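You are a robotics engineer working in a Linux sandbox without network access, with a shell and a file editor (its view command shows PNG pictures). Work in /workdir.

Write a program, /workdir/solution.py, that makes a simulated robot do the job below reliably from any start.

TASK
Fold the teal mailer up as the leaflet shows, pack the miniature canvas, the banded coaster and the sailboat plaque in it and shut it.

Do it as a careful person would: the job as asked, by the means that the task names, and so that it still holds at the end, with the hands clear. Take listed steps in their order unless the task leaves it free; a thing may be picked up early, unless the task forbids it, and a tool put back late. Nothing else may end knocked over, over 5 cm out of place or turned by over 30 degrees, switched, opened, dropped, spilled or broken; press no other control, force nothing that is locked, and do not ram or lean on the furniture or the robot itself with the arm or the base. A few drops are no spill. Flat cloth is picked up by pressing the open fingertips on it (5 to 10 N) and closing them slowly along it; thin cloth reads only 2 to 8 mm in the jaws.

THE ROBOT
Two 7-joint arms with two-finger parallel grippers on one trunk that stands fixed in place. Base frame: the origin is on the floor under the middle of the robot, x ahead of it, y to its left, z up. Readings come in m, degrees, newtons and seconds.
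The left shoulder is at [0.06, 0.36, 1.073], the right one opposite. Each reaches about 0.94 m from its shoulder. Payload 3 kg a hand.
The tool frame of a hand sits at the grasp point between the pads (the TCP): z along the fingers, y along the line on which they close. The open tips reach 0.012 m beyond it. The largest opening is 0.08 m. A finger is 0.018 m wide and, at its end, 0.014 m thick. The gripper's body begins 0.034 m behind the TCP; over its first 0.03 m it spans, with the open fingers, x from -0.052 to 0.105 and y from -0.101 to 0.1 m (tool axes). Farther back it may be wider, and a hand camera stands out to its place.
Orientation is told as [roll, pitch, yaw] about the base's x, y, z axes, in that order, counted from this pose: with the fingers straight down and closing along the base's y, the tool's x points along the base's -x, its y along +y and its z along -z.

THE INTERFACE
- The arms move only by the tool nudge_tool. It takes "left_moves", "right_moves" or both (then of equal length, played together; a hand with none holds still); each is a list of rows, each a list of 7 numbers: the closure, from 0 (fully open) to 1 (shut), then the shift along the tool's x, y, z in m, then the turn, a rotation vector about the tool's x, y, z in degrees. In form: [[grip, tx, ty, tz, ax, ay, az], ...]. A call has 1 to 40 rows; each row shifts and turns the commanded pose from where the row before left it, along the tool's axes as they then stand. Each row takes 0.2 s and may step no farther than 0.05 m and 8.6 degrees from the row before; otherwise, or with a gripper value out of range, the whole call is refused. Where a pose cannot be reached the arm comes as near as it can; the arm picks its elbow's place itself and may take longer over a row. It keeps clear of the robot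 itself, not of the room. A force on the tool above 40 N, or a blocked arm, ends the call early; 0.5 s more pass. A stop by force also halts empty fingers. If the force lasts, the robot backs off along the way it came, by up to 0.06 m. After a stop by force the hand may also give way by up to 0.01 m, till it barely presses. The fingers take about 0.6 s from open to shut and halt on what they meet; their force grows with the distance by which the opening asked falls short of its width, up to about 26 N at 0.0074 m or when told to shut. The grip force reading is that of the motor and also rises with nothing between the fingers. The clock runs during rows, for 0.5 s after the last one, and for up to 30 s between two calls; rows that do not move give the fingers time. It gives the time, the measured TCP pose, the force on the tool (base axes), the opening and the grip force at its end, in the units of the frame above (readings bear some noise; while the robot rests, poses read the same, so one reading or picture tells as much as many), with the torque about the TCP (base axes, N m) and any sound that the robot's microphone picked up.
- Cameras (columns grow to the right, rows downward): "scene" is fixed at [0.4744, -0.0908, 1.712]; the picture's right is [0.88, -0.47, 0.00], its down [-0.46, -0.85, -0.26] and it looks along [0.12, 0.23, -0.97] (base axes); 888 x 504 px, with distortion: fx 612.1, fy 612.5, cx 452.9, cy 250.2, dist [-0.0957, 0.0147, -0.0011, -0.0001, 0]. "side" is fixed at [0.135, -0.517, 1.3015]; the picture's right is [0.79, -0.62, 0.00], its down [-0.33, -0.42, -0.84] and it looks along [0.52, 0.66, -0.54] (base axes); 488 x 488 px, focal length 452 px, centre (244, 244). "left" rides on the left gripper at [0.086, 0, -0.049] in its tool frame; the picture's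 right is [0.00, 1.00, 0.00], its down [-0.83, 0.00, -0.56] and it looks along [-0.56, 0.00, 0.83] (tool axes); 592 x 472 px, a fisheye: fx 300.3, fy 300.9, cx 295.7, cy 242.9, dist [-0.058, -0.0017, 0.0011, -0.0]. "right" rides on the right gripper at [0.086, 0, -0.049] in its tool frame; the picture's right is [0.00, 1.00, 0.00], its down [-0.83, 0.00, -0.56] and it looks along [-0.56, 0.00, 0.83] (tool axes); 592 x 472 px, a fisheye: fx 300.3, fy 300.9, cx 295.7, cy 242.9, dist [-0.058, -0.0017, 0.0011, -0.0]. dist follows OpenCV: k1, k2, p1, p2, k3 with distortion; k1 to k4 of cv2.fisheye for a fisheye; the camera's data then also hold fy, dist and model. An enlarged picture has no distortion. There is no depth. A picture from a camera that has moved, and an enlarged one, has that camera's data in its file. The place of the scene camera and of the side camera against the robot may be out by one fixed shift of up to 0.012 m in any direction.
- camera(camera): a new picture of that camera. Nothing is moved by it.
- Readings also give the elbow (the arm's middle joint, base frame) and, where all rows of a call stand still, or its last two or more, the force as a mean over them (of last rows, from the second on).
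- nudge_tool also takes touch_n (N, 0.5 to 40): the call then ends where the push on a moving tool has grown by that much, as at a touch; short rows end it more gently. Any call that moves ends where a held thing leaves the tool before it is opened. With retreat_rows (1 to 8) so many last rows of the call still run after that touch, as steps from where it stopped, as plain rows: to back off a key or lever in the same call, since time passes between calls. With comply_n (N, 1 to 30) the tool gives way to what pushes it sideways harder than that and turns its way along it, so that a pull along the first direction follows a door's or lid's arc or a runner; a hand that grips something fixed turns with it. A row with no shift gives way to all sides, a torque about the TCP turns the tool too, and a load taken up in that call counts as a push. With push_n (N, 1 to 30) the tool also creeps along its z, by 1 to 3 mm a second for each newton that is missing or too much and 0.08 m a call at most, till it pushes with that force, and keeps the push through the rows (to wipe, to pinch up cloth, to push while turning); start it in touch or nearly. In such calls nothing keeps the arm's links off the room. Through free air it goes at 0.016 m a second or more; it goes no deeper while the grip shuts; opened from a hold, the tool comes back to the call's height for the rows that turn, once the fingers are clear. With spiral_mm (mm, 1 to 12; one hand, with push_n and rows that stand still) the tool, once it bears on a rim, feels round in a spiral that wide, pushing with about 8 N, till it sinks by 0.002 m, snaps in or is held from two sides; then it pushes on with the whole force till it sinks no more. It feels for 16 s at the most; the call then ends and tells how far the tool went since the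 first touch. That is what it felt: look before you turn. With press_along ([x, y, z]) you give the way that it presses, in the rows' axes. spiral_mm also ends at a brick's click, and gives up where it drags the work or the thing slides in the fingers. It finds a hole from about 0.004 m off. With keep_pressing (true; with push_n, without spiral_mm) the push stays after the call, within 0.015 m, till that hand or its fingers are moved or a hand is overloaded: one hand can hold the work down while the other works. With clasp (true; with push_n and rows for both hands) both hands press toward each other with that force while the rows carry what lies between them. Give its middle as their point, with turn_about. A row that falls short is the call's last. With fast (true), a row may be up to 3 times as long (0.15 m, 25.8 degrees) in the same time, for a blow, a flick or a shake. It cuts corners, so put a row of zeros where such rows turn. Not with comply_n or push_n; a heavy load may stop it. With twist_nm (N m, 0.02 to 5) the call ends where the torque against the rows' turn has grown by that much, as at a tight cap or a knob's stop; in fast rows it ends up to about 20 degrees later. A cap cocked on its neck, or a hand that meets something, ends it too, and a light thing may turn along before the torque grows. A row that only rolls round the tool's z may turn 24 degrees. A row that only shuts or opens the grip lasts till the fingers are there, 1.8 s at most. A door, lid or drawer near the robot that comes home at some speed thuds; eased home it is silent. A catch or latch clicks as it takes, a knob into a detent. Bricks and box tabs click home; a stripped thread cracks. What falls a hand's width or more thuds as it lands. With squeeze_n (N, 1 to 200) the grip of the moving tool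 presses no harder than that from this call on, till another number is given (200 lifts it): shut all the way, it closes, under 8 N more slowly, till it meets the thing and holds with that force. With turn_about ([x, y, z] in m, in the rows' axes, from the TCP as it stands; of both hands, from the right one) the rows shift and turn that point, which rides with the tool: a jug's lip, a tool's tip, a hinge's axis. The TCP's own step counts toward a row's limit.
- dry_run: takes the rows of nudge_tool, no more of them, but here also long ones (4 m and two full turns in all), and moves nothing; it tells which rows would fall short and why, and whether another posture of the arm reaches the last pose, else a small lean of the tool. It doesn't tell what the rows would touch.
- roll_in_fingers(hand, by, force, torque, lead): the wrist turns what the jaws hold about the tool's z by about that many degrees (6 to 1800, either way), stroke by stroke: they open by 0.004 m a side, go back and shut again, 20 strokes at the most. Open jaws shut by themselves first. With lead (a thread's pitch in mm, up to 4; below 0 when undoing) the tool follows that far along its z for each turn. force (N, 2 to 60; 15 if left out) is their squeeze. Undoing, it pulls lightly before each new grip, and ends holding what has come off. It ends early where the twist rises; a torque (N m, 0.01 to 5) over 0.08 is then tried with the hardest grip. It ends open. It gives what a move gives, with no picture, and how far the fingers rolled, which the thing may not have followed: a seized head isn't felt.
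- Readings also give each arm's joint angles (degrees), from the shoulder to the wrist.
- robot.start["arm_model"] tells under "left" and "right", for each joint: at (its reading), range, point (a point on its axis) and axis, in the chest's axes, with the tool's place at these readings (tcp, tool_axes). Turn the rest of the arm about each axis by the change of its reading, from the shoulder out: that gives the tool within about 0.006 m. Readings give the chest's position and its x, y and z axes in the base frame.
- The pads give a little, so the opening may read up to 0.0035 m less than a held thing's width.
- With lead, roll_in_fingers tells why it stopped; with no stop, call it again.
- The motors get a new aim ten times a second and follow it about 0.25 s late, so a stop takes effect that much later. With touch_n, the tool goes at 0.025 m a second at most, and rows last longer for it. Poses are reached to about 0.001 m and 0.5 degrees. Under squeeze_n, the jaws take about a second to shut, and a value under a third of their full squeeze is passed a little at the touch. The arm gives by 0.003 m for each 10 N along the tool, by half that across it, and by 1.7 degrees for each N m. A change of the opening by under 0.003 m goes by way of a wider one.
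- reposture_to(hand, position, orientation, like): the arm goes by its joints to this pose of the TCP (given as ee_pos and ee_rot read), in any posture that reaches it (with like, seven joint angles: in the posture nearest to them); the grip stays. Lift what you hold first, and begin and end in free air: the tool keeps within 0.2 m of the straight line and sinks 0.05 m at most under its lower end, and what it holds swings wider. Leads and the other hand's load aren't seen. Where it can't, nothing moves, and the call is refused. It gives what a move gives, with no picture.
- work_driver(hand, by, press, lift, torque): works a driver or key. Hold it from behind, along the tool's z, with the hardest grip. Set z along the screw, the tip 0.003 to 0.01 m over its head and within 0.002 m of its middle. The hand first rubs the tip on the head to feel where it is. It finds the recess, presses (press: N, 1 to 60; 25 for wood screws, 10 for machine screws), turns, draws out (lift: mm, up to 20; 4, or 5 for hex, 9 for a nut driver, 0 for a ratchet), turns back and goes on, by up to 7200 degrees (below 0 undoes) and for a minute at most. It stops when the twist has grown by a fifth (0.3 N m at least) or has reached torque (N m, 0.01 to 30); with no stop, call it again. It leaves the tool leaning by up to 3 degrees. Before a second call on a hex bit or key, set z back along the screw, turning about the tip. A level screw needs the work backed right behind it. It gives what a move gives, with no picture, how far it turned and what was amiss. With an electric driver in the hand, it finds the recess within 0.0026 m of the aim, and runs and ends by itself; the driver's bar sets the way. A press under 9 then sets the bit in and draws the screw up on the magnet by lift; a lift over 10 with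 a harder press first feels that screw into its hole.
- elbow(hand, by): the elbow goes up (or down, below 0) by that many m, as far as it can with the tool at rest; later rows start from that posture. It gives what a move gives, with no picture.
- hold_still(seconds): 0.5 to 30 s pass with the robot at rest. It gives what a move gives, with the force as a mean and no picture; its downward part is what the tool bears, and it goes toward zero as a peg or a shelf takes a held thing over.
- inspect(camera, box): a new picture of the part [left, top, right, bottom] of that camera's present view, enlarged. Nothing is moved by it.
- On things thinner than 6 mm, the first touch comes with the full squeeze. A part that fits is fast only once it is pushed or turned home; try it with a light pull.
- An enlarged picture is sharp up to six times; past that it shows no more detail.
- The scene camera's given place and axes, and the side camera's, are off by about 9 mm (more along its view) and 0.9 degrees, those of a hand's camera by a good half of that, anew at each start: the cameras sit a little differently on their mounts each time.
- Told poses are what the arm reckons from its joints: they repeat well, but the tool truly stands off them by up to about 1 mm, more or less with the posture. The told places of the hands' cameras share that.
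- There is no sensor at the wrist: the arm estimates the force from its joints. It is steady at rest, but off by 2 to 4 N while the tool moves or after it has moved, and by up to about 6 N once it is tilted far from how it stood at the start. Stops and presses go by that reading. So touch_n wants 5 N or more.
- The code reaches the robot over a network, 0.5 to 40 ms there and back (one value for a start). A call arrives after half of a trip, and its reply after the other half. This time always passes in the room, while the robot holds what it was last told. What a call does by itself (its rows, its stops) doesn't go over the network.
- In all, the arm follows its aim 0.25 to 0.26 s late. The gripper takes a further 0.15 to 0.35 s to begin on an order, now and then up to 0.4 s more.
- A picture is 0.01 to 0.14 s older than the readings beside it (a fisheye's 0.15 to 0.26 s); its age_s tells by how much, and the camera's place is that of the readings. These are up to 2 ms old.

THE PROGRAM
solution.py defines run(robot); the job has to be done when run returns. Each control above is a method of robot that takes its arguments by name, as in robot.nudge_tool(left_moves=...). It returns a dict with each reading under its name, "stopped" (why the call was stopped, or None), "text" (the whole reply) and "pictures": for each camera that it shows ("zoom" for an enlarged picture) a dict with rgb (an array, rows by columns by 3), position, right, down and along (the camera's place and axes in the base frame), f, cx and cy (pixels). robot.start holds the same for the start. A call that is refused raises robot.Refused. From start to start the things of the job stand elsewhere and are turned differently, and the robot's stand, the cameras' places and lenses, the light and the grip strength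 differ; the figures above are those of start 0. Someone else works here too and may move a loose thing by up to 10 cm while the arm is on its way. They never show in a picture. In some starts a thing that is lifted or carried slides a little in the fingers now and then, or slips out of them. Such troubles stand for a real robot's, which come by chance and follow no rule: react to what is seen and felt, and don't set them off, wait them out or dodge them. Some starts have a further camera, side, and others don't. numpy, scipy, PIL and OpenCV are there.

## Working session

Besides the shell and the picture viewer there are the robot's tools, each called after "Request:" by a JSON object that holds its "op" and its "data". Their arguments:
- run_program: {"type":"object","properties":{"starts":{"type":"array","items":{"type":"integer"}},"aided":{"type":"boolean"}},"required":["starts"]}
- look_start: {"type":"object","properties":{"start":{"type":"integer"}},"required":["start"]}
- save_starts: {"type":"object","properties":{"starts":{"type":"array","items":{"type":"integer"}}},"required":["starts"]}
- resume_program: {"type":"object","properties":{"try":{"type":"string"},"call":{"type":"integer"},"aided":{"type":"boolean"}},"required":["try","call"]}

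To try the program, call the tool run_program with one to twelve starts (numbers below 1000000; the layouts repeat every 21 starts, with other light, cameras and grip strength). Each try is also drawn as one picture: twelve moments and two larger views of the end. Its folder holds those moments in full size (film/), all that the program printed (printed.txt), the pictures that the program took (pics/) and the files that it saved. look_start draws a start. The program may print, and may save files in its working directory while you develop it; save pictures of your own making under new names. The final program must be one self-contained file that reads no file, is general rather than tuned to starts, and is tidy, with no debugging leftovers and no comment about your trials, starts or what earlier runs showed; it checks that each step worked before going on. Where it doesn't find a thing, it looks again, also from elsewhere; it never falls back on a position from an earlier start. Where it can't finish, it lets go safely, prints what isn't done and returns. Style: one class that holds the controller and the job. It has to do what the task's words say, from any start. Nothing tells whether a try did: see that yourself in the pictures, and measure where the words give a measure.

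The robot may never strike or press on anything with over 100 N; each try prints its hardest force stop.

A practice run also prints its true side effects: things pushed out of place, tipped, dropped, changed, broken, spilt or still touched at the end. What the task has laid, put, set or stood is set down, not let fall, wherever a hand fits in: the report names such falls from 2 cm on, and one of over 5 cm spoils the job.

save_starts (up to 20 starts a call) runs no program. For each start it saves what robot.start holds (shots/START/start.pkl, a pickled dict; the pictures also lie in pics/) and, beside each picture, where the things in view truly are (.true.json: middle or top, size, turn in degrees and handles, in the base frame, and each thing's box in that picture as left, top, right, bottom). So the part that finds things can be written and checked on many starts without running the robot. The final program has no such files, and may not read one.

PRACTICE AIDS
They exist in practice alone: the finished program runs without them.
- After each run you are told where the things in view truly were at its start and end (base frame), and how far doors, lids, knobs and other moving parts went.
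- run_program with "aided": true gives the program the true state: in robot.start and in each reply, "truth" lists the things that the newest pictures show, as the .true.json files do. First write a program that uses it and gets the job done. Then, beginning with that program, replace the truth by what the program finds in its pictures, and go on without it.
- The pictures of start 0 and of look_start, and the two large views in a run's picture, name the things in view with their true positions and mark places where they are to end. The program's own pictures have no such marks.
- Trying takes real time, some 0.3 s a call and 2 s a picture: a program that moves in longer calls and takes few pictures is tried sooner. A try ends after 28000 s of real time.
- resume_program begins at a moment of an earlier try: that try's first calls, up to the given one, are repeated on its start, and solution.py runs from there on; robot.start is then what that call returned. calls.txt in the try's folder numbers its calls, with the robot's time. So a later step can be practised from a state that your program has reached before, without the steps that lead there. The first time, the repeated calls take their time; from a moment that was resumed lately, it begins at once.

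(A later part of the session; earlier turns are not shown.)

```bash
cd /workdir; cat solution.py; echo ------; cat core.py; echo ------; cat steps.py
```

```text
import sys; sys.path.insert(0,'/workdir')
from steps import *
@guarded
def run(s):
    s.cam('scene'); s.truth_frame()
    side(s,-1)
------
"""dev motion layer. A pose is [x,y,z (mm, base frame), yaw, lean x, lean y (deg), gap (mm)]"""
import numpy as np, cv2
from scipy.spatial.transform import Rotation as Rot
from lib import SHORT, project
np.set_printoptions(precision=1,suppress=True,linewidth=170)
DOWN=np.diag([-1.,1.,-1.]); TIP=12.4; TABLE=740.
SIDE={'left':1,'right':-1}; HAND={1:'left',-1:'right'}
def A(*a): return np.array(a,float)
def turn(v): return Rot.from_rotvec(v,degrees=True).as_matrix()
def spin(d): return turn([0,0,d])
def axes(p): return turn([-p[5],p[4],0])@spin(p[3])@DOWN
def cs(d): return A(np.cos(np.radians(d)),np.sin(np.radians(d)))
def swing(R):
    up=-R[:,2]; n=np.hypot(*up[:2]); lean=up[:2]/max(n,1e-9)*np.degrees(np.arctan2(n,up[2]))
    F=turn([-lean[1],lean[0],0]).T@R@DOWN
    return np.degrees(np.arctan2(F[1,0],F[0,0])),*lean
class Stop(Exception): pass
def guarded(f):
    def run(robot):
        s=Core(robot)
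        try: f(s)
        except Stop: print('STOPPED'); s.cam('side')
    return run
class Core:
    strict=True
    def __init__(s,robot):
        s.r=robot; s.told={}; s.th={}; s.note(robot.start); s.gap={}
        for h in SIDE:
            o=s.now[h+'_opening']*1000; s.gap[h]=80. if o>78 else 0. if o<8 else o
        s.c=A(500,100,TABLE); s.yaw=0.
    def note(s,r):
        if 'left_ee_pos' in r: s.now=r
        s.fresh=set()
        for t in r.get('truth',[]): s.th[t['name']]=t; s.fresh.add(t['name'])
        return r
    def cam(s,c): return s.note(s.r.camera(camera=c))['pictures'][c]
    def truth_frame(s):
        m=s.th['teal mailer']; s.c=A(m['centre'][0]*1000,m['centre'][1]*1000,TABLE); s.yaw=(m['yaw']+270)%360-180
    def ang(s,k): return s.th.get('teal mailer '+{v:n for n,v in SHORT.items()}[k],{'now':75})['now']
    def world(s,p): return s.c+spin(s.yaw)@np.asarray(p,float)
    def local(s,p): return spin(s.yaw).T@(np.asarray(p,float)-s.c)
    def where(s,h):
        p=np.array(s.now[h+'_ee_pos'])*1000
        yaw,lx,ly=swing(Rot.from_euler('xyz',s.now[h+'_ee_rot'],degrees=True).as_matrix()@DOWN)
        guess=np.degrees(np.arctan2(p[1]-360*SIDE[h],p[0]-60))+SIDE[h]*s.now[h+'_joint angles'][6]
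        return A(*p,guess+(yaw-guess+180)%360-180,lx,ly,s.gap[h])
    def pose(s,at,yaw,lean=(0,0),gap=0,point=(0,0,TIP)):
        p=A(0,0,0,yaw+s.yaw,*(spin(s.yaw)[:2,:2]@lean),gap); p[:3]=s.world(at)-axes(p)@point; return p
    def tip(s,h,point=(0,0,TIP)):
        p=s.where(h); return s.local(p[:3]+axes(p)@point)
    def move(s,ways,speed=180,tag=None,rate=40,**kw):
        ways={h:[s.where(h)]+(list(w) if np.ndim(w)==2 else [w]) for h,w in ways.items()}
        rows={h:[] for h in ways}
        for i in range(1,max(map(len,ways.values()))):
            seg={h:(w[min(i-1,len(w)-1)],w[min(i,len(w)-1)]) for h,w in ways.items()}
            n=int(max(max(np.linalg.norm((b-a)[:3])/speed*5,np.linalg.norm((b-a)[3:6])/rate*5) for a,b in seg.values())+0.999) or 1
            for h,(a,b) in seg.items():
                for k in range(n):
                    p,q=a+(b-a)*k/n,a+(b-a)*(k+1)/n; R=axes(p)
                    rows[h].append([float(v) for v in (np.clip(1-b[6]/80,0,1),*(R.T@(q-p)[:3]/1000),*Rot.from_matrix(R.T@axes(q)).as_rotvec(degrees=True))])
        for h,w in ways.items(): s.gap[h]=w[-1][6]
        for i in range(0,len(rows[h]),40):
            r=s.note(s.r.nudge_tool(**{h+'_moves':v[i:i+40] for h,v in rows.items()},**kw))
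            if r['stopped']: break
        extra=[l for l in r['text'].split('\n') if not any(l.startswith(k) for k in ('t:','left_','right_','chest','left joints','right joints','stops so far'))]
        extra=[e for e in extra if not (tag is None and ('touch_n' in kw and '40 N' not in e or 'push_n' in kw and not r['stopped']))]
        if tag is not None or extra: s.show(tag,ways,extra)
        if s.strict and ('out of reach' in r['text'] or 'limit at 40' in r['text']): raise Stop()
        return r
    def show(s,tag,hs=SIDE,extra=()):
        o=f"[{s.now['t']:.0f}] {tag}"
        for h in hs:
            o+=f" |{h[0].upper()} {s.tip(h).round().astype(int)} F{(spin(s.yaw).T@s.now[h+'_wrist_force']).round().astype(int)} op{s.now[h+'_opening']*1000:.1f}"
            if isinstance(hs,dict) and np.ndim(hs[h]):
                e=(s.where(h)-hs[h][-1])[:6]
                if np.abs(e).max()>2: o+=f" err{e}"
        o+=' |'
        for k,v in SHORT.items():
            n='teal mailer '+k
            if n in s.fresh and abs(s.th[n]['now']-s.told.get(v,0))>1.5: s.told[v]=s.th[n]['now']; o+=f" {v}={s.th[n]['now']:.0f}"
        if 'teal mailer' in s.fresh:
            m=s.th['teal mailer']; o+=f" M{s.local(np.array(m['centre'])*1000).round().astype(int).tolist()} {(m['yaw']+270-s.yaw)%360-180:.0f}/{m.get('tilt')}"
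        print(' '.join(o.split()),*[e[:150] for e in extra])
    def raised(s,p,dz): return p+A(0,0,dz,0,0,0,0)
    def press(s,h,p,force=16):
        s.move({h:s.raised(p,4)},60)
        s.move({h:s.raised(p,-5)},5,touch_n=6)
        s.move({h:[s.where(h)]*6},push_n=force,keep_pressing=True)
    def lift(s,h,dz=60,tag=None):
        p=s.where(h); s.move({h:[s.raised(p,8),s.raised(p,dz)]},tag=tag)
------
from core import *
L,R='left','right'
def drag(s,spots,c1,yaw1,force=10):
    c0,y0=s.c.copy(),s.yaw
    def pose(h,t,z):
        p=A(0,0,0,0,-10,15*SIDE[h],0); p[:3]=c0+(c1-c0)*t+spin(y0+(yaw1-y0)*t)@A(*spots[h],z)-axes(p)@A(9,14*SIDE[h],TIP); return p
    s.move({h:pose(h,0,50) for h in spots}); s.move({h:pose(h,0,6) for h in spots},80)
    s.move({h:pose(h,0,2.5) for h in spots},6)
    n=int(abs(yaw1-y0)/4)+2
    s.move({h:[pose(h,0,2.5)]*5+[pose(h,t,2.5) for t in np.linspace(0,1,n)[1:]] for h in spots},50,push_n=force,tag='drag')
    s.move({h:[s.raised(s.where(h),d) for d in (8,70)] for h in spots},tag='up')
def front(s):
    hp=s.pose((52,-28,3),90,(0,-20),80,point=(9,0,TIP))
    B=lambda x,z,lean=-30:s.pose((x,35,z),0,(lean,0),0,(-9,0,TIP))
    s.move({R:s.raised(hp,50),L:B(-135,60)})
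    s.press(R,hp,16)
    s.move({L:[B(-130,0),B(-120,-18),B(-103,-18)]},80,tag='under')
    s.move({L:[B(-103,0),B(-98,18),B(-85,34),B(-58,42,-20)]},50,tag='90')
    s.move({L:B(-100,42,-10)},tag='off')
    P=lambda a,gap=0,r=40:s.pose((-56.5-r*cs(a)[0],32,1.5+r*cs(a)[1]),-90,(a-90,0),gap)
    s.lift(R,80); s.move({R:s.pose((60,-200,120),90,(0,-20),80),L:B(-100,90,0)})
    s.move({L:[P(75,60,80),P(75,60)]})
    s.move({L:P(75)},tag='pinch'); print(s.now['left_gripper_force'])
    s.move({L:[P(90),P(100),P(112)]},30,tag='112',rate=20)
    s.move({L:[P(100),P(92)]},30,tag='92',rate=20)
    s.move({L:P(92,60)},tag='open'); s.cam('side')
    s.note(s.r.hold_still(seconds=10)); s.show('10s')

def wait(s,t): s.note(s.r.hold_still(seconds=t))
def hold_chain(s,k,force=20):
    h=HAND[k]; hp=s.pose((0,178*k,3),-90*k,(0,15*k),80,point=(9,0,TIP))
    s.move({h:s.raised(hp,70)}); s.press(h,hp,force)
def front_crease(s,h=L,y=20):
    C=lambda t,r=46:s.pose((-56.5-r*cs(t)[0]-1.5*cs(t)[1],y,1.5+r*cs(t)[1]-1.5*cs(t)[0]),0,(-15,5*SIDE[h]),0,(-9,0,TIP))
    s.move({h:[s.raised(C(10,65),70),C(10,65),C(15)]},120)
    s.move({h:[C(t) for t in range(30,131,10)]+[C(140)]},80); wait(s,5); s.show('F held',[h])
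    s.move({h:[C(120),C(100),C(80),C(60),C(60,100)]},120,tag='F set')
def ear_pose(s,k,e,theta,a,r,rho,yaw,lean,gap=0,back=0,out=0):
    u=A(e*cs(theta)[0],0,cs(theta)[1]); n=A(-e*cs(theta)[1],0,cs(theta)[0]); y=A(0,k,0)
    d=cs(a)[0]*y+cs(a)[1]*n; m=cs(a)[1]*y-cs(a)[0]*n
    w=np.abs(axes(A(0,0,0,yaw,*lean)).T@m)
    return s.pose(A(56.5*e,90*k,1.5)+rho*u+r*d+m*(1.5+back+w@[9,7 if gap else 14,4]),yaw,lean,gap,(0,k*(gap/2+7) if gap else 0,TIP-4+out))
def front_ear_way(s,k,theta=80):
    E=lambda a,r,**kw:ear_pose(s,k,-1,theta,a,r,32,0,(0,12*k),**kw)
    return [E(0,38,back=12,out=60),E(0,38,back=12)],[E(a,38-a*.04) for a in (0,25,50,75,100,118)]
def back_ear_way(s,k,theta=72):
    E=lambda a,yaw,lx,ly,**kw:ear_pose(s,k,1,theta,a,42-a*.06,37,yaw*k,(lx,ly*k),60,**kw)
    return [E(0,-72,-7,30,back=9,out=60),E(0,-72,-7,30,back=9)],[E(*v) for v in ((0,-72,-7,30),(25,-65,-7,32),(50,-50,-10,32),(75,-42,-8,28),(100,-30,-10,22),(118,-24,-12,18))]
def ears(s,k):
    h=HAND[k]
    a,b=back_ear_way(s,k,s.ang('B')); s.move({h:a},tag='behind'); s.move({h:b},60); wait(s,3); s.show('eB held',[h]); s.cam('side')
    p=b[2]; s.move({h:[b[-2],b[-3],p,p-np.r_[axes(p)[:,2]*60,0,0,0,0]]},100,tag='eB set')
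    s.cam('scene'); s.truth_frame()
    a,b=front_ear_way(s,k,s.ang('F')); s.move({h:a}); s.move({h:b},60); wait(s,3); s.show('eF held',[h])
    s.move({h:[b[-2],b[-3],b[-4],s.raised(b[-4],60)]},100,tag='eF set')
def rolled(s,p,k,roll):
    """pose p carried along as side k of the tray is rolled up"""
    Q=spin(s.yaw)@turn([roll*k,0,0])@spin(-s.yaw); o=s.world((0,-93*k,0)); y,lx,ly=swing(Q@axes(p))
    return A(*(o+Q@(p[:3]-o)),p[3]+(y-p[3]+180)%360-180,lx,ly,p[6])
def grip_front(s,k,lean=0,gap=0,r=45):
    return s.pose((-56.5+r*cs(lean)[1],64*k,1.5+r*cs(lean)[0]),-90*k,(lean,17*k),gap,(0,0,0))
def side_poses(s,k):
    lead=lambda y,z,lean=65,gap=48:s.pose((0,y*k,z),0,(0,lean*k),gap,(0,-k*(gap/2+14),TIP))
    pad=lambda y,z,lean,gap=48:s.pose((0,y*k,z),0,(0,lean*k),gap,(0,k*gap/2,TIP))
    arc=lambda a:lead(151+53*cs(a)[0]+2*cs(a)[1],3+53*cs(a)[1])
    wall=lambda a,lean:pad(93.3+47*cs(a)[0]+1.5*cs(a)[1],1.5+47*cs(a)[1]-1.5*cs(a)[0],lean)
    return dict(near=[(lead(250,60),21),(lead(240,-12),21),(lead(203,-12),21)],
      fold=[(arc(a),21) for a in (5,30,55,80,105)]+[(pad(146,-4,65),21)],
      lift=[(wall(15,64),21),(wall(32,60),18),(wall(50,52),12),(wall(70,44),4),(wall(88,35),0)],
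      over=[(pad(95.5,47,20,44),0),(pad(95.5,43,5,40),0)],
      fork=[(pad(95.5,34,0,32),0),(pad(95.5,26,0,24),0),(pad(95.5,24,0,17),0)],shut=[(s.pose((0,90*k,24),0,(0,0),0),0)])
def side(s,k):
    h,o=HAND[k],HAND[-k]; W=side_poses(s,k); f=s.ang('F')-90; G=grip_front(s,-k)
    s.move({o:[grip_front(s,-k,f,50,110),grip_front(s,-k,f,50)],h:[s.raised(rolled(s,W['near'][0][0],k,21),20)]*2}); s.move({o:grip_front(s,-k,f)},tag='pinch')
    s.move({o:[G,rolled(s,G,k,21)]},60,tag='rolled')
    for n,w in W.items():
        for p,roll in w:
            p=rolled(s,p,k,roll); g=rolled(s,G,k,roll)
            s.move({h:[p,p],o:[g,g]},80); s.show(n,[h])
        s.cam('side')
    s.move({h:s.where(h)+A(0,0,0,0,0,0,30)},tag='open'); s.lift(h,70,'up'); s.cam('side'); s.show('end')
```

```bash
cd /workdir; echo -----; cat geo.py; echo -----; cat arm.py; echo ----; cat view.py; cat lib.py
```

```text
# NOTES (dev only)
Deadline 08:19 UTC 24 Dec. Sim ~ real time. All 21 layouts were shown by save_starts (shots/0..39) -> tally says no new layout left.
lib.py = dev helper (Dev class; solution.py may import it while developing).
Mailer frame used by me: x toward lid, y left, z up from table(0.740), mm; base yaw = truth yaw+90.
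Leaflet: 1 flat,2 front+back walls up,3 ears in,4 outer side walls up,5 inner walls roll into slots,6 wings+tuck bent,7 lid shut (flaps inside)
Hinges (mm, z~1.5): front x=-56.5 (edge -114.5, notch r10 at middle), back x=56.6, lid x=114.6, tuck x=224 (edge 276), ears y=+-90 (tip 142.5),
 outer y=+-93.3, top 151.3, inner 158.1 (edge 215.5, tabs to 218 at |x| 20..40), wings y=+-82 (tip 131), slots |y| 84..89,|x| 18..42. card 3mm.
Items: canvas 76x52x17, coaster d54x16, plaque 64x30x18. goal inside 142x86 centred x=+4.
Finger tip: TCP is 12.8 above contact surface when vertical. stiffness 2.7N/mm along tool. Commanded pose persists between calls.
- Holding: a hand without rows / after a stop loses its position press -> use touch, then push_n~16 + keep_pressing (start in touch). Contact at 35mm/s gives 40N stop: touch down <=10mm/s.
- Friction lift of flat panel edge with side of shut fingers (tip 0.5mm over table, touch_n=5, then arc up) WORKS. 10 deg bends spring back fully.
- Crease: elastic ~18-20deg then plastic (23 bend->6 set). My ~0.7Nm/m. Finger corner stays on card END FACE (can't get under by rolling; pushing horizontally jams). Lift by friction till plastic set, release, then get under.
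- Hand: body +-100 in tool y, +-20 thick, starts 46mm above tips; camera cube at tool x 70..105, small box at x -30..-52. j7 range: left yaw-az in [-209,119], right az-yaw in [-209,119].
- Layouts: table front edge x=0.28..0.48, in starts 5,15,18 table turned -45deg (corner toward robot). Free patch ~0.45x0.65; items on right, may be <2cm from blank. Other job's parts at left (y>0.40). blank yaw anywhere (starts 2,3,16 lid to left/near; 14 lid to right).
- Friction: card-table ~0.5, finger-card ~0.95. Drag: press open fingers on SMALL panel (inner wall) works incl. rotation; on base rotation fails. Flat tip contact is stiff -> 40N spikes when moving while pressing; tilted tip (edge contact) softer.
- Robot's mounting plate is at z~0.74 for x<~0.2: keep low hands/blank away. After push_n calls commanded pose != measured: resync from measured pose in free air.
## PLAN (context 2)
Canonical: lid away from robot (frame yaw +-25), reposition by two-hand drag. Keep leaflet order.
1 front wall: holder on base, friction lift ~35, release, lift again, push to 112.
2 back wall: L pinches front wall and tips blank, R hooks under tuck side edge (lean out 50), L presses base, R to 78; L presses on side chain, R on to 108.
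3 ears: holder on opposite side chain; fingertip push (back ears: forward-leaning rake). 4 side chain: holder pinches front wall (y=-+45), rolls blank, other hand hooks end edge.
5 inner wall: open hand tool y across wall, inner finger pushes over, squeeze. 6 push lid back, pack (tool y along y). 7 wings by pinch, tuck, shut.
-----
"""offline clearance model: card panels (mailer frame, mm) against a hand"""
from lib import *
def _pan():
    P={}
    def add(n,par,hp,ax,poly): P[n]=(par,A(*hp,1.5),A(*ax,0),np.array(poly,float))
    add('base',None,(0,0),(1,0),[(-56.5,-93),(56.6,-93),(56.6,93),(-56.5,93)])
    add('F','base',(-56.5,0),(0,1),[(-114.5,-90),(-56.5,-90),(-56.5,90),(-114.5,90)])
    add('B','base',(56.6,0),(0,-1),[(114.6,-90),(56.6,-90),(56.6,90),(114.6,90)])
    add('lid','B',(114.6,0),(0,-1),[(114.6,-82),(224,-82),(224,82),(114.6,82)])
    add('tuck','lid',(224,0),(0,-1),[(224,-78),(254,-78),(270,-72),(276,-56),(276,56),(270,72),(254,78),(224,78)])
    for S,s in (('L',1),('R',-1)):
        m=lambda p:[(x,y*s) for x,y in p]
        add(S+'o','base',(0,93.3*s),(s,0),m([(-58.5,93.3),(58.5,93.3),(58.5,151.3),(-58.5,151.3)]))
        add(S+'t',S+'o',(0,151.3*s),(s,0),m([(-56,151.3),(56,151.3),(56,158.1),(-56,158.1)]))
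        add(S+'i',S+'t',(0,158.1*s),(s,0),m([(-54,158.1),(54,158.1),(51,217),(-51,217)]))
        for E,e in (('F',-1),('B',1)):
            add('e'+S+E,E,(0,90*s),(s,0),m([(60*e,90),(113*e,90),(111*e,117),(98*e,142.5),(60*e,142.5)]))
        add('w'+S,'lid',(0,82*s),(s,0),m([(117,82),(121,98),(137,115),(165,131),(200,131),(218,82)]))
    return P
PAN=_pan()
def _pts(poly):
    e=np.vstack([np.linspace(a,b,int(np.linalg.norm(b-a)/3)+2) for a,b in zip(poly,np.roll(poly,-1,0))])
    lo,hi=poly.min(0),poly.max(0); g=np.stack(np.meshgrid(np.arange(lo[0],hi[0],6),np.arange(lo[1],hi[1],6)),-1).reshape(-1,2)
    p=np.vstack([e,g[[cv2.pointPolygonTest(poly.astype(np.float32),tuple(map(float,x)),False)>0 for x in g]]]); return np.c_[p,np.full(len(p),1.5)]
PTS={n:_pts(v[3]) for n,v in PAN.items()}
def fk(q):
    T={}
    for n,(par,hp,ax,_) in PAN.items():
        R,t=T[par] if par else (np.eye(3),np.zeros(3)); r=Rv(ax,q.get(n,0))
        T[n]=(R@r,R@(hp-r@hp)+t)
    return T
def card(q): return {n:PTS[n]@R.T+t for n,(R,t) in fk(q).items()}
def boxes(w):
    b={'body':(-20,20,-101,101,-100,-34),'small':(-52,-28,-19,19,-85,-46),'cam':(69,106,-15,15,-73,-34),'stalk':(20,70,-6,6,-92,-58),'bulge':(-31,31,-90,90,-140,-90)}
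    for s,n in ((1,'+'),(-1,'-')):
        b['tip'+n]=(-9,9,*sorted((s*w/2,s*(w/2+14))),-6,12.4)
        b['neck'+n]=(-9.5,9.5,*sorted((s*(w/2+7),s*(w/2+20))),-20,-6)
        b['root'+n]=(-10.5,10.5,*sorted((s*(w/2+4),s*(w/2+26))),-34,-20)
    return {k:np.array(v,float).reshape(3,2) for k,v in b.items()}
def sdf(P,p,R,w):
    L=(P-p)@R; out={}
    for k,b in boxes(w).items():
        d=np.maximum(b[:,0]-L,L-b[:,1]); out[k]=np.linalg.norm(np.maximum(d,0),axis=1)+np.minimum(d.max(1),0)
    d=np.c_[np.hypot(L[:,0],L[:,1])-50,np.maximum(L[:,2]+103,-290-L[:,2])]; out['wrist']=np.linalg.norm(np.maximum(d,0),axis=1)+np.minimum(d.max(1),0)
    return out
def hand_pts(p,R,w):
    o={}
    for k,b in boxes(w).items():
        o[k]=np.stack(np.meshgrid(*[np.linspace(*a,max(2,int((a[1]-a[0])/12))) for a in b]),-1).reshape(-1,3)@R.T+p
    a,z=np.meshgrid(np.linspace(0,6.28,20),np.linspace(-290,-103,12)); o['wrist']=np.c_[50*np.cos(a).ravel(),50*np.sin(a).ravel(),z.ravel()]@R.T+p
    return o
def clear(q,p,R,w,skip=(),n=3,other=None):
    C=card(q) if isinstance(q,dict) else q[0]; res=[]
    names=np.concatenate([[k]*len(v) for k,v in C.items()]); P=np.vstack(list(C.values()))
    for k,d in sdf(P,p,R,w).items():
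        if not any(k.startswith(s) for s in skip): i=d.argmin(); res.append((round(d[i]-1.5,1),k,str(names[i])))
    for k,v in hand_pts(p,R,w).items():
        if not any(k.startswith(s) for s in skip): res.append((round(v[:,2].min(),1),k,'table'))
    if other:
        for k2,v in hand_pts(*other).items():
            for k,d in sdf(v,p,R,w).items(): res.append((round(d.min(),1),k,'other '+k2))
    return [(float(a),b,c) for a,b,c in sorted(res)[:n]]
def ori(yaw,lx=0,ly=0):
    """hand at yaw, its top leaning lx deg toward +x and ly deg toward +y"""
    m=np.hypot(lx,ly); return (Rv([-ly,lx,0],m) if m else np.eye(3))@rot_of([0,0,yaw])
-----
"""offline arm model: IK along a path, joint margins, arm-arm distance"""
import pickle
from core import *
import geo
_d=pickle.load(open('/workdir/shots/0/start.pkl','rb')); AM=_d['arm_model']; CH=A(0,0,1073)
def fk(h,q):
    m=AM[h]; R,t=np.eye(3),np.zeros(3); P=[];X=[]
    for i in range(7):
        p=np.array(m['point'][i])*1000+CH; a=np.array(m['axis'][i]); P.append(R@p+t); X.append(R@a)
        r=turn(a*(q[i]-m['at'][i])); R,t=R@r,R@(p-r@p)+t
    return R@(np.array(m['tcp'])*1000+CH)+t,R@np.array(m['tool_axes']).T,np.array(P),np.array(X)
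def ik(h,pose,q):
    q=np.array(q,float); Rt=axes(pose); lo,hi=np.array(AM[h]['range']).T
    for it in range(60):
        p,R,P,X=fk(h,q); e=np.r_[(pose[:3]-p)/300,Rot.from_matrix(Rt@R.T).as_rotvec()]
        J=np.vstack([np.cross(X,p-P).T/300,X.T]); Ji=J.T@np.linalg.inv(J@J.T+1e-4*np.eye(6))
        g=np.radians(-q*A(0,0,.1,0,.03,0,0)) if it<10 else np.zeros(7)
        d=Ji@e+g-Ji@J@g; d*=min(1,0.2/max(1e-9,np.abs(d).max())); q=np.clip(q+np.degrees(d),lo,hi)
        if np.linalg.norm(e)<1e-3 and it>=10: break
    return q,np.linalg.norm(e)*300
def solve(h,pose,q=None):
    if q is None:
        q=np.array(AM[h]['at']); p0=A(*fk(h,q)[0],0,0,0,0)
        for t in np.linspace(0,1,7)[1:-1]: q,_=ik(h,p0+(pose-p0)*t,q)
    return ik(h,pose,q)
def spheres(h,q):
    p,R,P,X=fk(h,q); z=R[:,2]; o=[(p-z*d,50) for d in (130,170,210,250)]+[(P[5]+X[5]*d,62) for d in (-50,0,50)]
    o+=[(P[5]+(P[3]-P[5])*t,68) for t in (.25,.45,.65,.85,1)]
    return o
def gap2(a,b): return min(np.linalg.norm(p-q)-r-t for p,r in spheres('left',a) for q,t in spheres('right',b))
class Sim(Core):
    def __init__(s,c=(470,80),yaw=0): s.c=A(*c,TABLE); s.yaw=yaw; s.q={}; s.p={}
    def loc(s,p): return s.local(p[:3]),spin(-s.yaw)@axes(p),p[6]
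    def check(s,tag,h,p,card=None,other=True,skip=('tip',),n=2):
        s.q[h],e=solve(h,p); s.p[h]=p; o='left' if h=='right' else 'right'; lo,hi=np.array(AM[h]['range']).T
        m=np.minimum(s.q[h]-lo,hi-s.q[h]); txt=f"{tag:10s} {h[0]} "+(f"UNREACH {e:.0f} " if e>1 else '')+f"j{m.argmin()+1}:{m.min():.0f} "
        oth=s.loc(s.p[o]) if other and o in s.p else None
        if oth: txt+=f"arms {gap2(s.q['left'],s.q['right']):.0f} "
        print(txt,*[f"{a:.0f}:{b}/{c}" for a,b,c in geo.clear(card or {},*s.loc(p),skip=skip,other=oth,n=n)])
----
"""view.py RUN item...: f3 = film frame 3, p12 = picture number 12 (p-1 = last); writes v/a.png"""
import sys,glob
from PIL import Image
d=sorted(glob.glob(f'runs/*{sys.argv[1]}*'))[-1] if sys.argv[1]!='-' else sorted(glob.glob('runs/*'))[-1]
F=sorted(glob.glob(d+'/film/*')); P=[p for p in sorted(glob.glob(d+'/pics/*.png')) if '/000_' not in p]
ims=[Image.open((F if a[0]=='f' else P)[int(a[1:])]).convert('RGB') for a in sys.argv[2:]]
ims=[i.resize((i.width*440//i.height,440)) for i in ims]; rows=[[]]
for i in ims:
    if sum(j.width for j in rows[-1])+i.width>1800: rows.append([])
    rows[-1].append(i)
W=Image.new('RGB',(max(sum(j.width for j in r) for r in rows),440*len(rows)))
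for k,r in enumerate(rows):
    x=0
    for i in r: W.paste(i,(x,440*k)); x+=i.width
W.save('v/a.png'); print(d,len(P))
import numpy as np, time, cv2
from scipy.spatial.transform import Rotation as Rot
np.set_printoptions(precision=4,suppress=True,linewidth=160)
R0=np.diag([-1.,1.,-1.])
HANDS=('left','right')
def rot_of(e): return Rot.from_euler('xyz',e,degrees=True).as_matrix()@R0
def eul_of(R): return Rot.from_matrix(R@R0).as_euler('xyz',degrees=True)
def Rv(axis,deg): 
    a=np.array(axis,float); return Rot.from_rotvec(a/np.linalg.norm(a)*np.radians(deg)).as_matrix()
def Rz(d): return Rv([0,0,1],d)
def A(*a): return np.array(a,float)
def project(pic,P):
    P=np.atleast_2d(P)-pic['position']
    x,y,z=P@pic['right'],P@pic['down'],P@pic['along']
    f=pic['f'];fy=pic.get('fy',f);d=pic.get('dist');m=pic.get('model')
    if m=='fisheye':
        r=np.hypot(x,y)+1e-12;t=np.arctan2(r,z);td=t*(1+d[0]*t**2+d[1]*t**4+d[2]*t**6+d[3]*t**8)
        a,b=x/r*td,y/r*td
    else:
        a,b=x/z,y/z
        if d is not None:
            r2=a*a+b*b;k=1+d[0]*r2+d[1]*r2**2+d[4]*r2**3
            a,b=a*k+2*d[2]*a*b+d[3]*(r2+2*a*a),b*k+d[2]*(r2+2*b*b)+2*d[3]*a*b
    return np.c_[f*a+pic['cx'],fy*b+pic['cy']]
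SHORT={'front wall':'F','back wall':'B','left outer wall':'Lo','left wall top':'Lt','left inner wall':'Li','right outer wall':'Ro','right wall top':'Rt','right inner wall':'Ri','left front ear':'eLF','left back ear':'eLB','right front ear':'eRF','right back ear':'eRB','lid':'lid','left lid wing':'wL','right lid wing':'wR','tuck flap':'tuck'}
class Dev:
    def __init__(s,robot):
        s.r=robot; s.last=robot.start; s.cams={}; s.cmd={}; s.grip={}; s.th={}
        s.cams.update(robot.start.get('pictures',{}))
        s.note(robot.start)
        for h in HANDS:
            s.cmd[h]=s.pose(h); s.grip[h]=float(np.clip(1-s.last[h+'_opening']/0.08,0,1))
            if s.grip[h]<0.01: s.grip[h]=0.
            if s.grip[h]>0.99: s.grip[h]=1.
    def note(s,r):
        if 'left_ee_pos' in r: s.last=r
        s.fresh=set()
        for t in r.get('truth',[]): s.th[t['name']]=t; s.fresh.add(t['name'])
        return r
    def pose(s,h): return np.array(s.last[h+'_ee_pos']),rot_of(s.last[h+'_ee_rot'])
    def frame(s):
        m=s.th['teal mailer']; s.c=A(m['centre'][0],m['centre'][1],0.74); s.M=Rz(m['yaw']+90); return s.c,m['yaw']
    # mailer frame: x toward lid, y to left, z up from table (mm)
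    def P(s,x,y,z): return s.c+s.M@A(x,y,z)/1000
    def loc(s,p): return s.M.T@(np.array(p)-s.c)*1000
    def rows(s,h,way,n_each):
        p,R=s.cmd[h]; out=[]; g0=s.grip[h]
        for w,n in zip(way,n_each):
            p1,R1=w[0],w[1]; g=w[2] if len(w)>2 and w[2] is not None else g0
            rv=Rot.from_matrix(R.T@R1).as_rotvec()/n; dp=(p1-p)/n
            for i in range(n):
                out.append([float(g if len(w)<4 else g0+(g-g0)*(i+1)/n),*(R.T@dp),*np.degrees(rv)])
                R=R@Rot.from_rotvec(rv).as_matrix(); p=p+dp
            g0=g
        return out,(p,R),g0
    def go(s,step=0.04,turn=8.,tag='',quiet=False,**kw):
        ways={h:kw.pop(h) for h in HANDS if h in kw}
        ways={h:(w if isinstance(w,list) else [w]) for h,w in ways.items()}
        K=max(len(w) for w in ways.values()); ns=np.ones(K,int)
        for h,w in ways.items():
            w+= [w[-1]]*(K-len(w)); p,R=s.cmd[h]
            for i,x in enumerate(w):
                ns[i]=max(ns[i],np.ceil(np.linalg.norm(x[0]-p)/step-1e-6),np.ceil(np.degrees(Rot.from_matrix(R.T@x[1]).magnitude())/turn-1e-6)); p,R=x[0],x[1]
        rows={}
        for h,w in ways.items(): rows[h],s.cmd[h],s.grip[h]=s.rows(h,w,ns)
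        for i in range(0,int(ns.sum()),40):
            r=s.note(s.r.nudge_tool(**{h+'_moves':[[float(v) for v in x] for x in rows[h][i:i+40]] for h in rows},**kw))
            if r['stopped']: break
        extra=[l for l in r['text'].split('\n') if not any(l.startswith(k) for k in ('t:','left_','right_','chest','left joints','right joints','stops so far'))]
        if not quiet or r['stopped'] or extra: s.show(tag,list(rows),extra)
        if r['stopped'] or 'push_n' in kw or 'comply_n' in kw:
            for h in rows: s.cmd[h]=s.pose(h)
        return r
    def show(s,tag,hs=HANDS,extra=()):
        r=s.last; o=f"[{r['t']:.1f}] {tag}"
        for h in hs:
            p,R=s.pose(h); e=s.M.T@(p-s.cmd[h][0])*1000; ea=np.degrees(Rot.from_matrix(R.T@s.cmd[h][1]).magnitude())
            o+=f" | {h[0].upper()} {np.round(s.loc(p),1).tolist()} err {np.round(e,1).tolist()} {ea:.1f}d F {np.round(s.M.T@r[h+'_wrist_force'],1).tolist()} op {r[h+'_opening']*1000:.1f}"
        print(o,*[e[:110] for e in extra],s.angles()); a=''
        if a: print('      ',a)
    def angles(s):
        o=''
        for k,v in SHORT.items():
            n='teal mailer '+k
            if n in s.fresh and abs(s.th[n]['now'])>0.5: o+=f"{v}={s.th[n]['now']:.0f} "
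        if 'teal mailer' in s.fresh:
            m=s.th['teal mailer']; o+=f"| M {np.round(s.loc(m['centre']),0).tolist()} yaw {m['yaw']} tilt {m.get('tilt')}"
        return o
    def cam(s,c):
        r=s.note(s.r.camera(camera=c)); s.cams[c]=r['pictures'][c]; return s.cams[c]
    def zoom(s,c,p,half):
        pic=s.cams[c]
        if c in HANDS:
            tp,R=s.pose(c); pic=dict(pic,position=tp+R@A(.086,0,-.049),right=R@A(0,1,0),down=R@A(-.8267,0,-.5626),along=R@A(-.5626,0,.8267))
        q=project(pic,p)[0]; d=np.linalg.norm(p-pic['position']); w=half/d*pic['f']
        H,W=pic['rgb'].shape[:2]
        r=s.note(s.r.inspect(camera=c,box=[int(max(0,q[0]-w)),int(max(0,q[1]-w)),int(min(W,q[0]+w)),int(min(H,q[1]+w))])); return r['pictures']['zoom']
def chain(q,L=(58,6.8,57.4)):
    a=np.radians(np.cumsum(q)); return float(np.dot(L,np.cos(a))),float(np.dot(L,np.sin(a)))
def hold(d,h,p,R,f=16):
    d.go(**{h:(p+A(0,0,0.003),R,1)},step=0.01,quiet=1)
    d.go(**{h:(p-A(0,0,0.004),R)},step=0.001,touch_n=6,quiet=1,tag='touch')
    d.go(**{h:[d.cmd[h]]*6},push_n=f,keep_pressing=True,tag='press')
def at(d,xyz,R,c=(0,0,12.4)):
    """TCP pose that puts tool point c (mm) at mailer point xyz"""
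    return d.P(*xyz)-R@A(*c)/1000,R
def drag(d,h,xy,yaw_tool,c1,dyaw,f=10,tilt=15):
    d.frame(); c0,M0=d.c.copy(),d.M.copy()
    Rl=rot_of([0,0,yaw_tool])@Rv([0,1,0],tilt)
    def pose(s,z):
        M=Rz(dyaw*s)@M0; c=c0+(A(*c1,0.74)-c0)*s
        return c+M@A(*xy,z)/1000,M@Rl,0.05
    d.go(**{h:pose(0,40)},quiet=1); d.go(**{h:pose(0,20)},step=0.01,quiet=1)
    d.go(**{h:pose(0,12)},step=0.001,touch_n=5,quiet=1)
    z=d.loc(d.pose(h)[0])[2]
    n=int(max(np.linalg.norm(pose(1,z)[0]-pose(0,z)[0])/0.008,abs(dyaw)/2))+1
    d.go(**{h:[pose(0,z)]*4+[pose(s,z) for s in np.linspace(0,1,n+1)[1:]]},push_n=f,tag='drag')
    p,R=d.cmd[h]; d.go(**{h:[(p+A(0,0,0.004),R),(p+A(0,0,0.04),R),(p+A(0,0,0.04),R)]},tag='up'); d.cmd[h]=d.pose(h)
```

Request:
{"op": "resume_program", "data": {"try": "031_start8", "call": 102, "aided": true}}

```text
start 8: the program ran to its end; ended at 209 s after 33 calls; force stops 0; side effects: mailer front is still touched; picture: runs/034_start8/film.png
truly, at the start (base frame, m): teal mailer middle [0.504, 0.18, 0.741], turned -89.0 degrees; miniature canvas middle [0.714, -0.089, 0.748], turned -118.0 degrees; teal mailer inside top [0.508, 0.181, 0.743], turned -89.0 degrees; banded coaster middle [0.514, -0.156, 0.748], turned 57.0 degrees; sailboat plaque middle [0.439, -0.141, 0.749], turned -77.0 degrees; teal mailer left back ear middle [0.586, 0.297, 0.741], turned to 0.0 degrees (shut 90.0, open 0.0); teal mailer left lid wing middle [0.672, 0.286, 0.741], turned to 0.0 degrees (shut 90.0, open 0.0); teal mailer back wall middle [0.589, 0.182, 0.741], turned to -0.0 degrees (shut 90.0, open 0.0); teal mailer left outer wall middle [0.502, 0.303, 0.741], turned to -0.0 degrees (shut 90.0, open 0.0); teal mailer lid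 middle [0.673, 0.183, 0.741], turned to -0.0 degrees (shut 90.0, open 0.0); teal mailer left wall top middle [0.501, 0.335, 0.741], turned to 0.0 degrees (shut 90.0, open 0.0); teal mailer left inner wall middle [0.501, 0.367, 0.741], turned to 0.0 degrees (shut 90.0, open 0.0); holed disc middle [0.635, 0.459, 0.75], turned -90.0 degrees; teal mailer tuck flap middle [0.753, 0.184, 0.741], turned to -0.0 degrees (shut 90.0, open 0.0); teal mailer right inner wall middle [0.507, -0.006, 0.741], turned to 0.0 degrees (shut 90.0, open 0.0); teal mailer left front ear middle [0.418, 0.294, 0.741], turned to -0.0 degrees (shut 90.0, open 0.0)
truly, at the end (base frame, m): teal mailer middle [0.54, 0.141, 0.742], turned -91.0 degrees; miniature canvas middle [0.714, -0.089, 0.748], turned -118.0 degrees; teal mailer inside top [0.544, 0.141, 0.743], turned -91.0 degrees; banded coaster middle [0.514, -0.156, 0.748], turned 57.0 degrees; sailboat plaque middle [0.439, -0.141, 0.749], turned -77.0 degrees; teal mailer left front ear middle [0.509, 0.239, 0.769], turned to 71.4 degrees (shut 90.0, open 0.0); teal mailer front wall middle [0.484, 0.142, 0.77], turned to 90.1 degrees (shut 90.0, open 0.0); teal mailer right lid wing middle [0.613, 0.036, 0.854], turned to 0.5 degrees (shut 90.0, open 0.0); teal mailer right back ear middle [0.58, 0.04, 0.774], turned to 66.6 degrees (shut 90.0, open 0.0); teal mailer right front ear middle [0.505, 0.041, 0.769], turned to 64.3 degrees (shut 90.0, open 0.0); teal mailer left outer wall middle [0.542, 0.263, 0.744], turned to 4.3 degrees (shut 90.0, open 0.0); teal mailer left back ear middle [0.583, 0.239, 0.774], turned to 68.2 degrees (shut 90.0, open 0.0); teal mailer right outer wall middle [0.538, 0.018, 0.742], turned to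 0.3 degrees (shut 90.0, open 0.0); teal mailer left wall top middle [0.543, 0.295, 0.746], turned to 0.5 degrees (shut 90.0, open 0.0); teal mailer lid middle [0.614, 0.14, 0.853], turned to 9.9 degrees (shut 90.0, open 0.0); teal mailer right wall top middle [0.538, -0.014, 0.742], turned to -0.1 degrees (shut 90.0, open 0.0)
truly, parts that move: teal mailer left back ear turns from 90 (shut) to 0 (open) degrees: 0 at the start, 0 to 68.4 on the way, 68.2 at the end; teal mailer left lid wing turns from 90 (shut) to 0 (open) degrees: 0 at the start, 0 to 0 on the way, -0 at the end; teal mailer back wall turns from 90 (shut) to 0 (open) degrees: -0 at the start, -0 to 76.2 on the way, 76.2 at the end; teal mailer left outer wall turns from 90 (shut) to 0 (open) degrees: -0 at the start, -0 to 18.4 on the way, 4.3 at the end; teal mailer lid turns from 90 (shut) to 0 (open) degrees: -0 at the start, -0 to 9.9 on the way, 9.9 at the end; teal mailer left wall top turns from 90 (shut) to 0 (open) degrees: 0 at the start, -0.5 to 0.5 on the way, 0.5 at the end; teal mailer left inner wall turns from 90 (shut) to 0 (open) degrees: 0 at the start, 0 to 0.5 on the way, 0.4 at the end; teal mailer tuck flap turns from 90 (shut) to 0 (open) degrees: -0 at the start, -0 to -0 on the way, -0 at the end
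[179] pinch |L [-64 60 34] F[ 0 -1 0] op2.8 | F=75 B=76 eLF=72 eLB=68 eRF=69 lid=10 M[3, 3, 2] 2/0
[181] rolled |L [-57 76 45] F[0 0 4] op3.1 | F=87 Lo=18 M[1, 9, 32] 0/19
[182] near |R [ 0 -233 152] F[0 0 0] op48.0 | M[1, 8, 31] -1/18
[184] near |R [ 0 -250 81] F[ 1 -1 1] op48.0 | eLF=74 M[1, 8, 29] -1/17
[185] near |R [ 1 -216 69] F[ 0 -3 1] op47.7 | Lo=15 Ro=2 M[1, 9, 26] -1/15
[186] fold |R [ 0 -209 86] F[ 1 -1 0] op48.0 | Ro=7 Rt=5 Ri=5 M[0, 9, 26] 0/15
[187] fold |R [ 0 -195 105] F[ 1 0 -1] op48.0 | Ro=-2 Rt=-0 Ri=0 eRB=67 M[1, 9, 27] 0/15
[188] fold |R [ 0 -176 116] F[-2 -1 0] op48.0 | M[1, 9, 27] 0/16
[190] fold |R [ -1 -153 116] F[ 0 0 -1] op48.0 | F=89 M[1, 10, 26] 0/15
[192] fold |R [ 0 -131 108] F[0 0 1] op48.0 | M[0, 10, 26] 0/15
[193] fold |R [ 0 -114 99] F[ 1 -1 -1] op48.0 | eLF=75 M[1, 10, 26] 0/15
[194] lift |R [ -1 -101 111] F[ 0 -2 -2] op48.0 | M[1, 10, 27] 0/15
[195] lift |R [ 0 -98 110] F[0 0 1] op48.0 | Lo=11 eLF=73 M[0, 8, 22] 0/12
[196] lift |R [ 0 -93 96] F[-2 1 1] op48.0 | Lo=6 eLF=72 M[0, 7, 12] 0/6
[197] lift |R [ -1 -89 75] F[0 0 3] op48.0 | Ro=1 M[0, 5, 3] 0/1
[198] lift |R [ 0 -77 63] F[ 1 -2 1] op48.0 | eRF=71 M[-1, 0, 2] 0/0
[200] over |R [ 0 -75 54] F[ 0 -2 1] op44.0 | eRF=68 M[-1, 1, 1] 0/0
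[202] over |R [ 0 -76 45] F[ 1 -1 2] op40.0 | M[0, 1, 2] 0/0
[203] fork |R [ 1 -79 34] F[ 1 -1 1] op32.2 | Lo=4 M[-1, 0, 2] 0/0
[205] fork |R [ 0 -83 26] F[1 1 2] op24.2 | M[-1, 0, 2] 0/0
[206] fork |R [ 0 -87 24] F[-1 1 1] op17.4 | M[-1, 0, 2] 0/0
[207] shut |R [ 0 -90 24] F[2 1 1] op0.0 | eRF=78 M[-2, 0, 2] -1/0
[208] open |R [ 0 -90 24] F[0 1 0] op30.1 | eRF=68 M[-1, 0, 2] 0/0
[209] up |R [ 0 -90 94] F[1 0 0] op30.1 | eRF=64 M[0, 1, 2] 0/0
[209] end |L [-56 60 35] F[-2 -3 10] op2.8 |R [ 0 -90 94] F[1 0 0] op30.1 | M[0, 1, 2] 0/0
```

```bash
cd /workdir; python view.py - p1 p2 p3 f1 f2 f3; ls runs/034_start8/pics
```

```text
runs/034_start8 9
138_scene.json
138_scene.png
139_scene.json
139_scene.png
146_side.json
146_side.png
154_side.json
154_side.png
161_side.json
161_side.png
164_side.json
164_side.png
168_side.json
168_side.png
170_side.json
170_side.png
174_side.json
174_side.png
```

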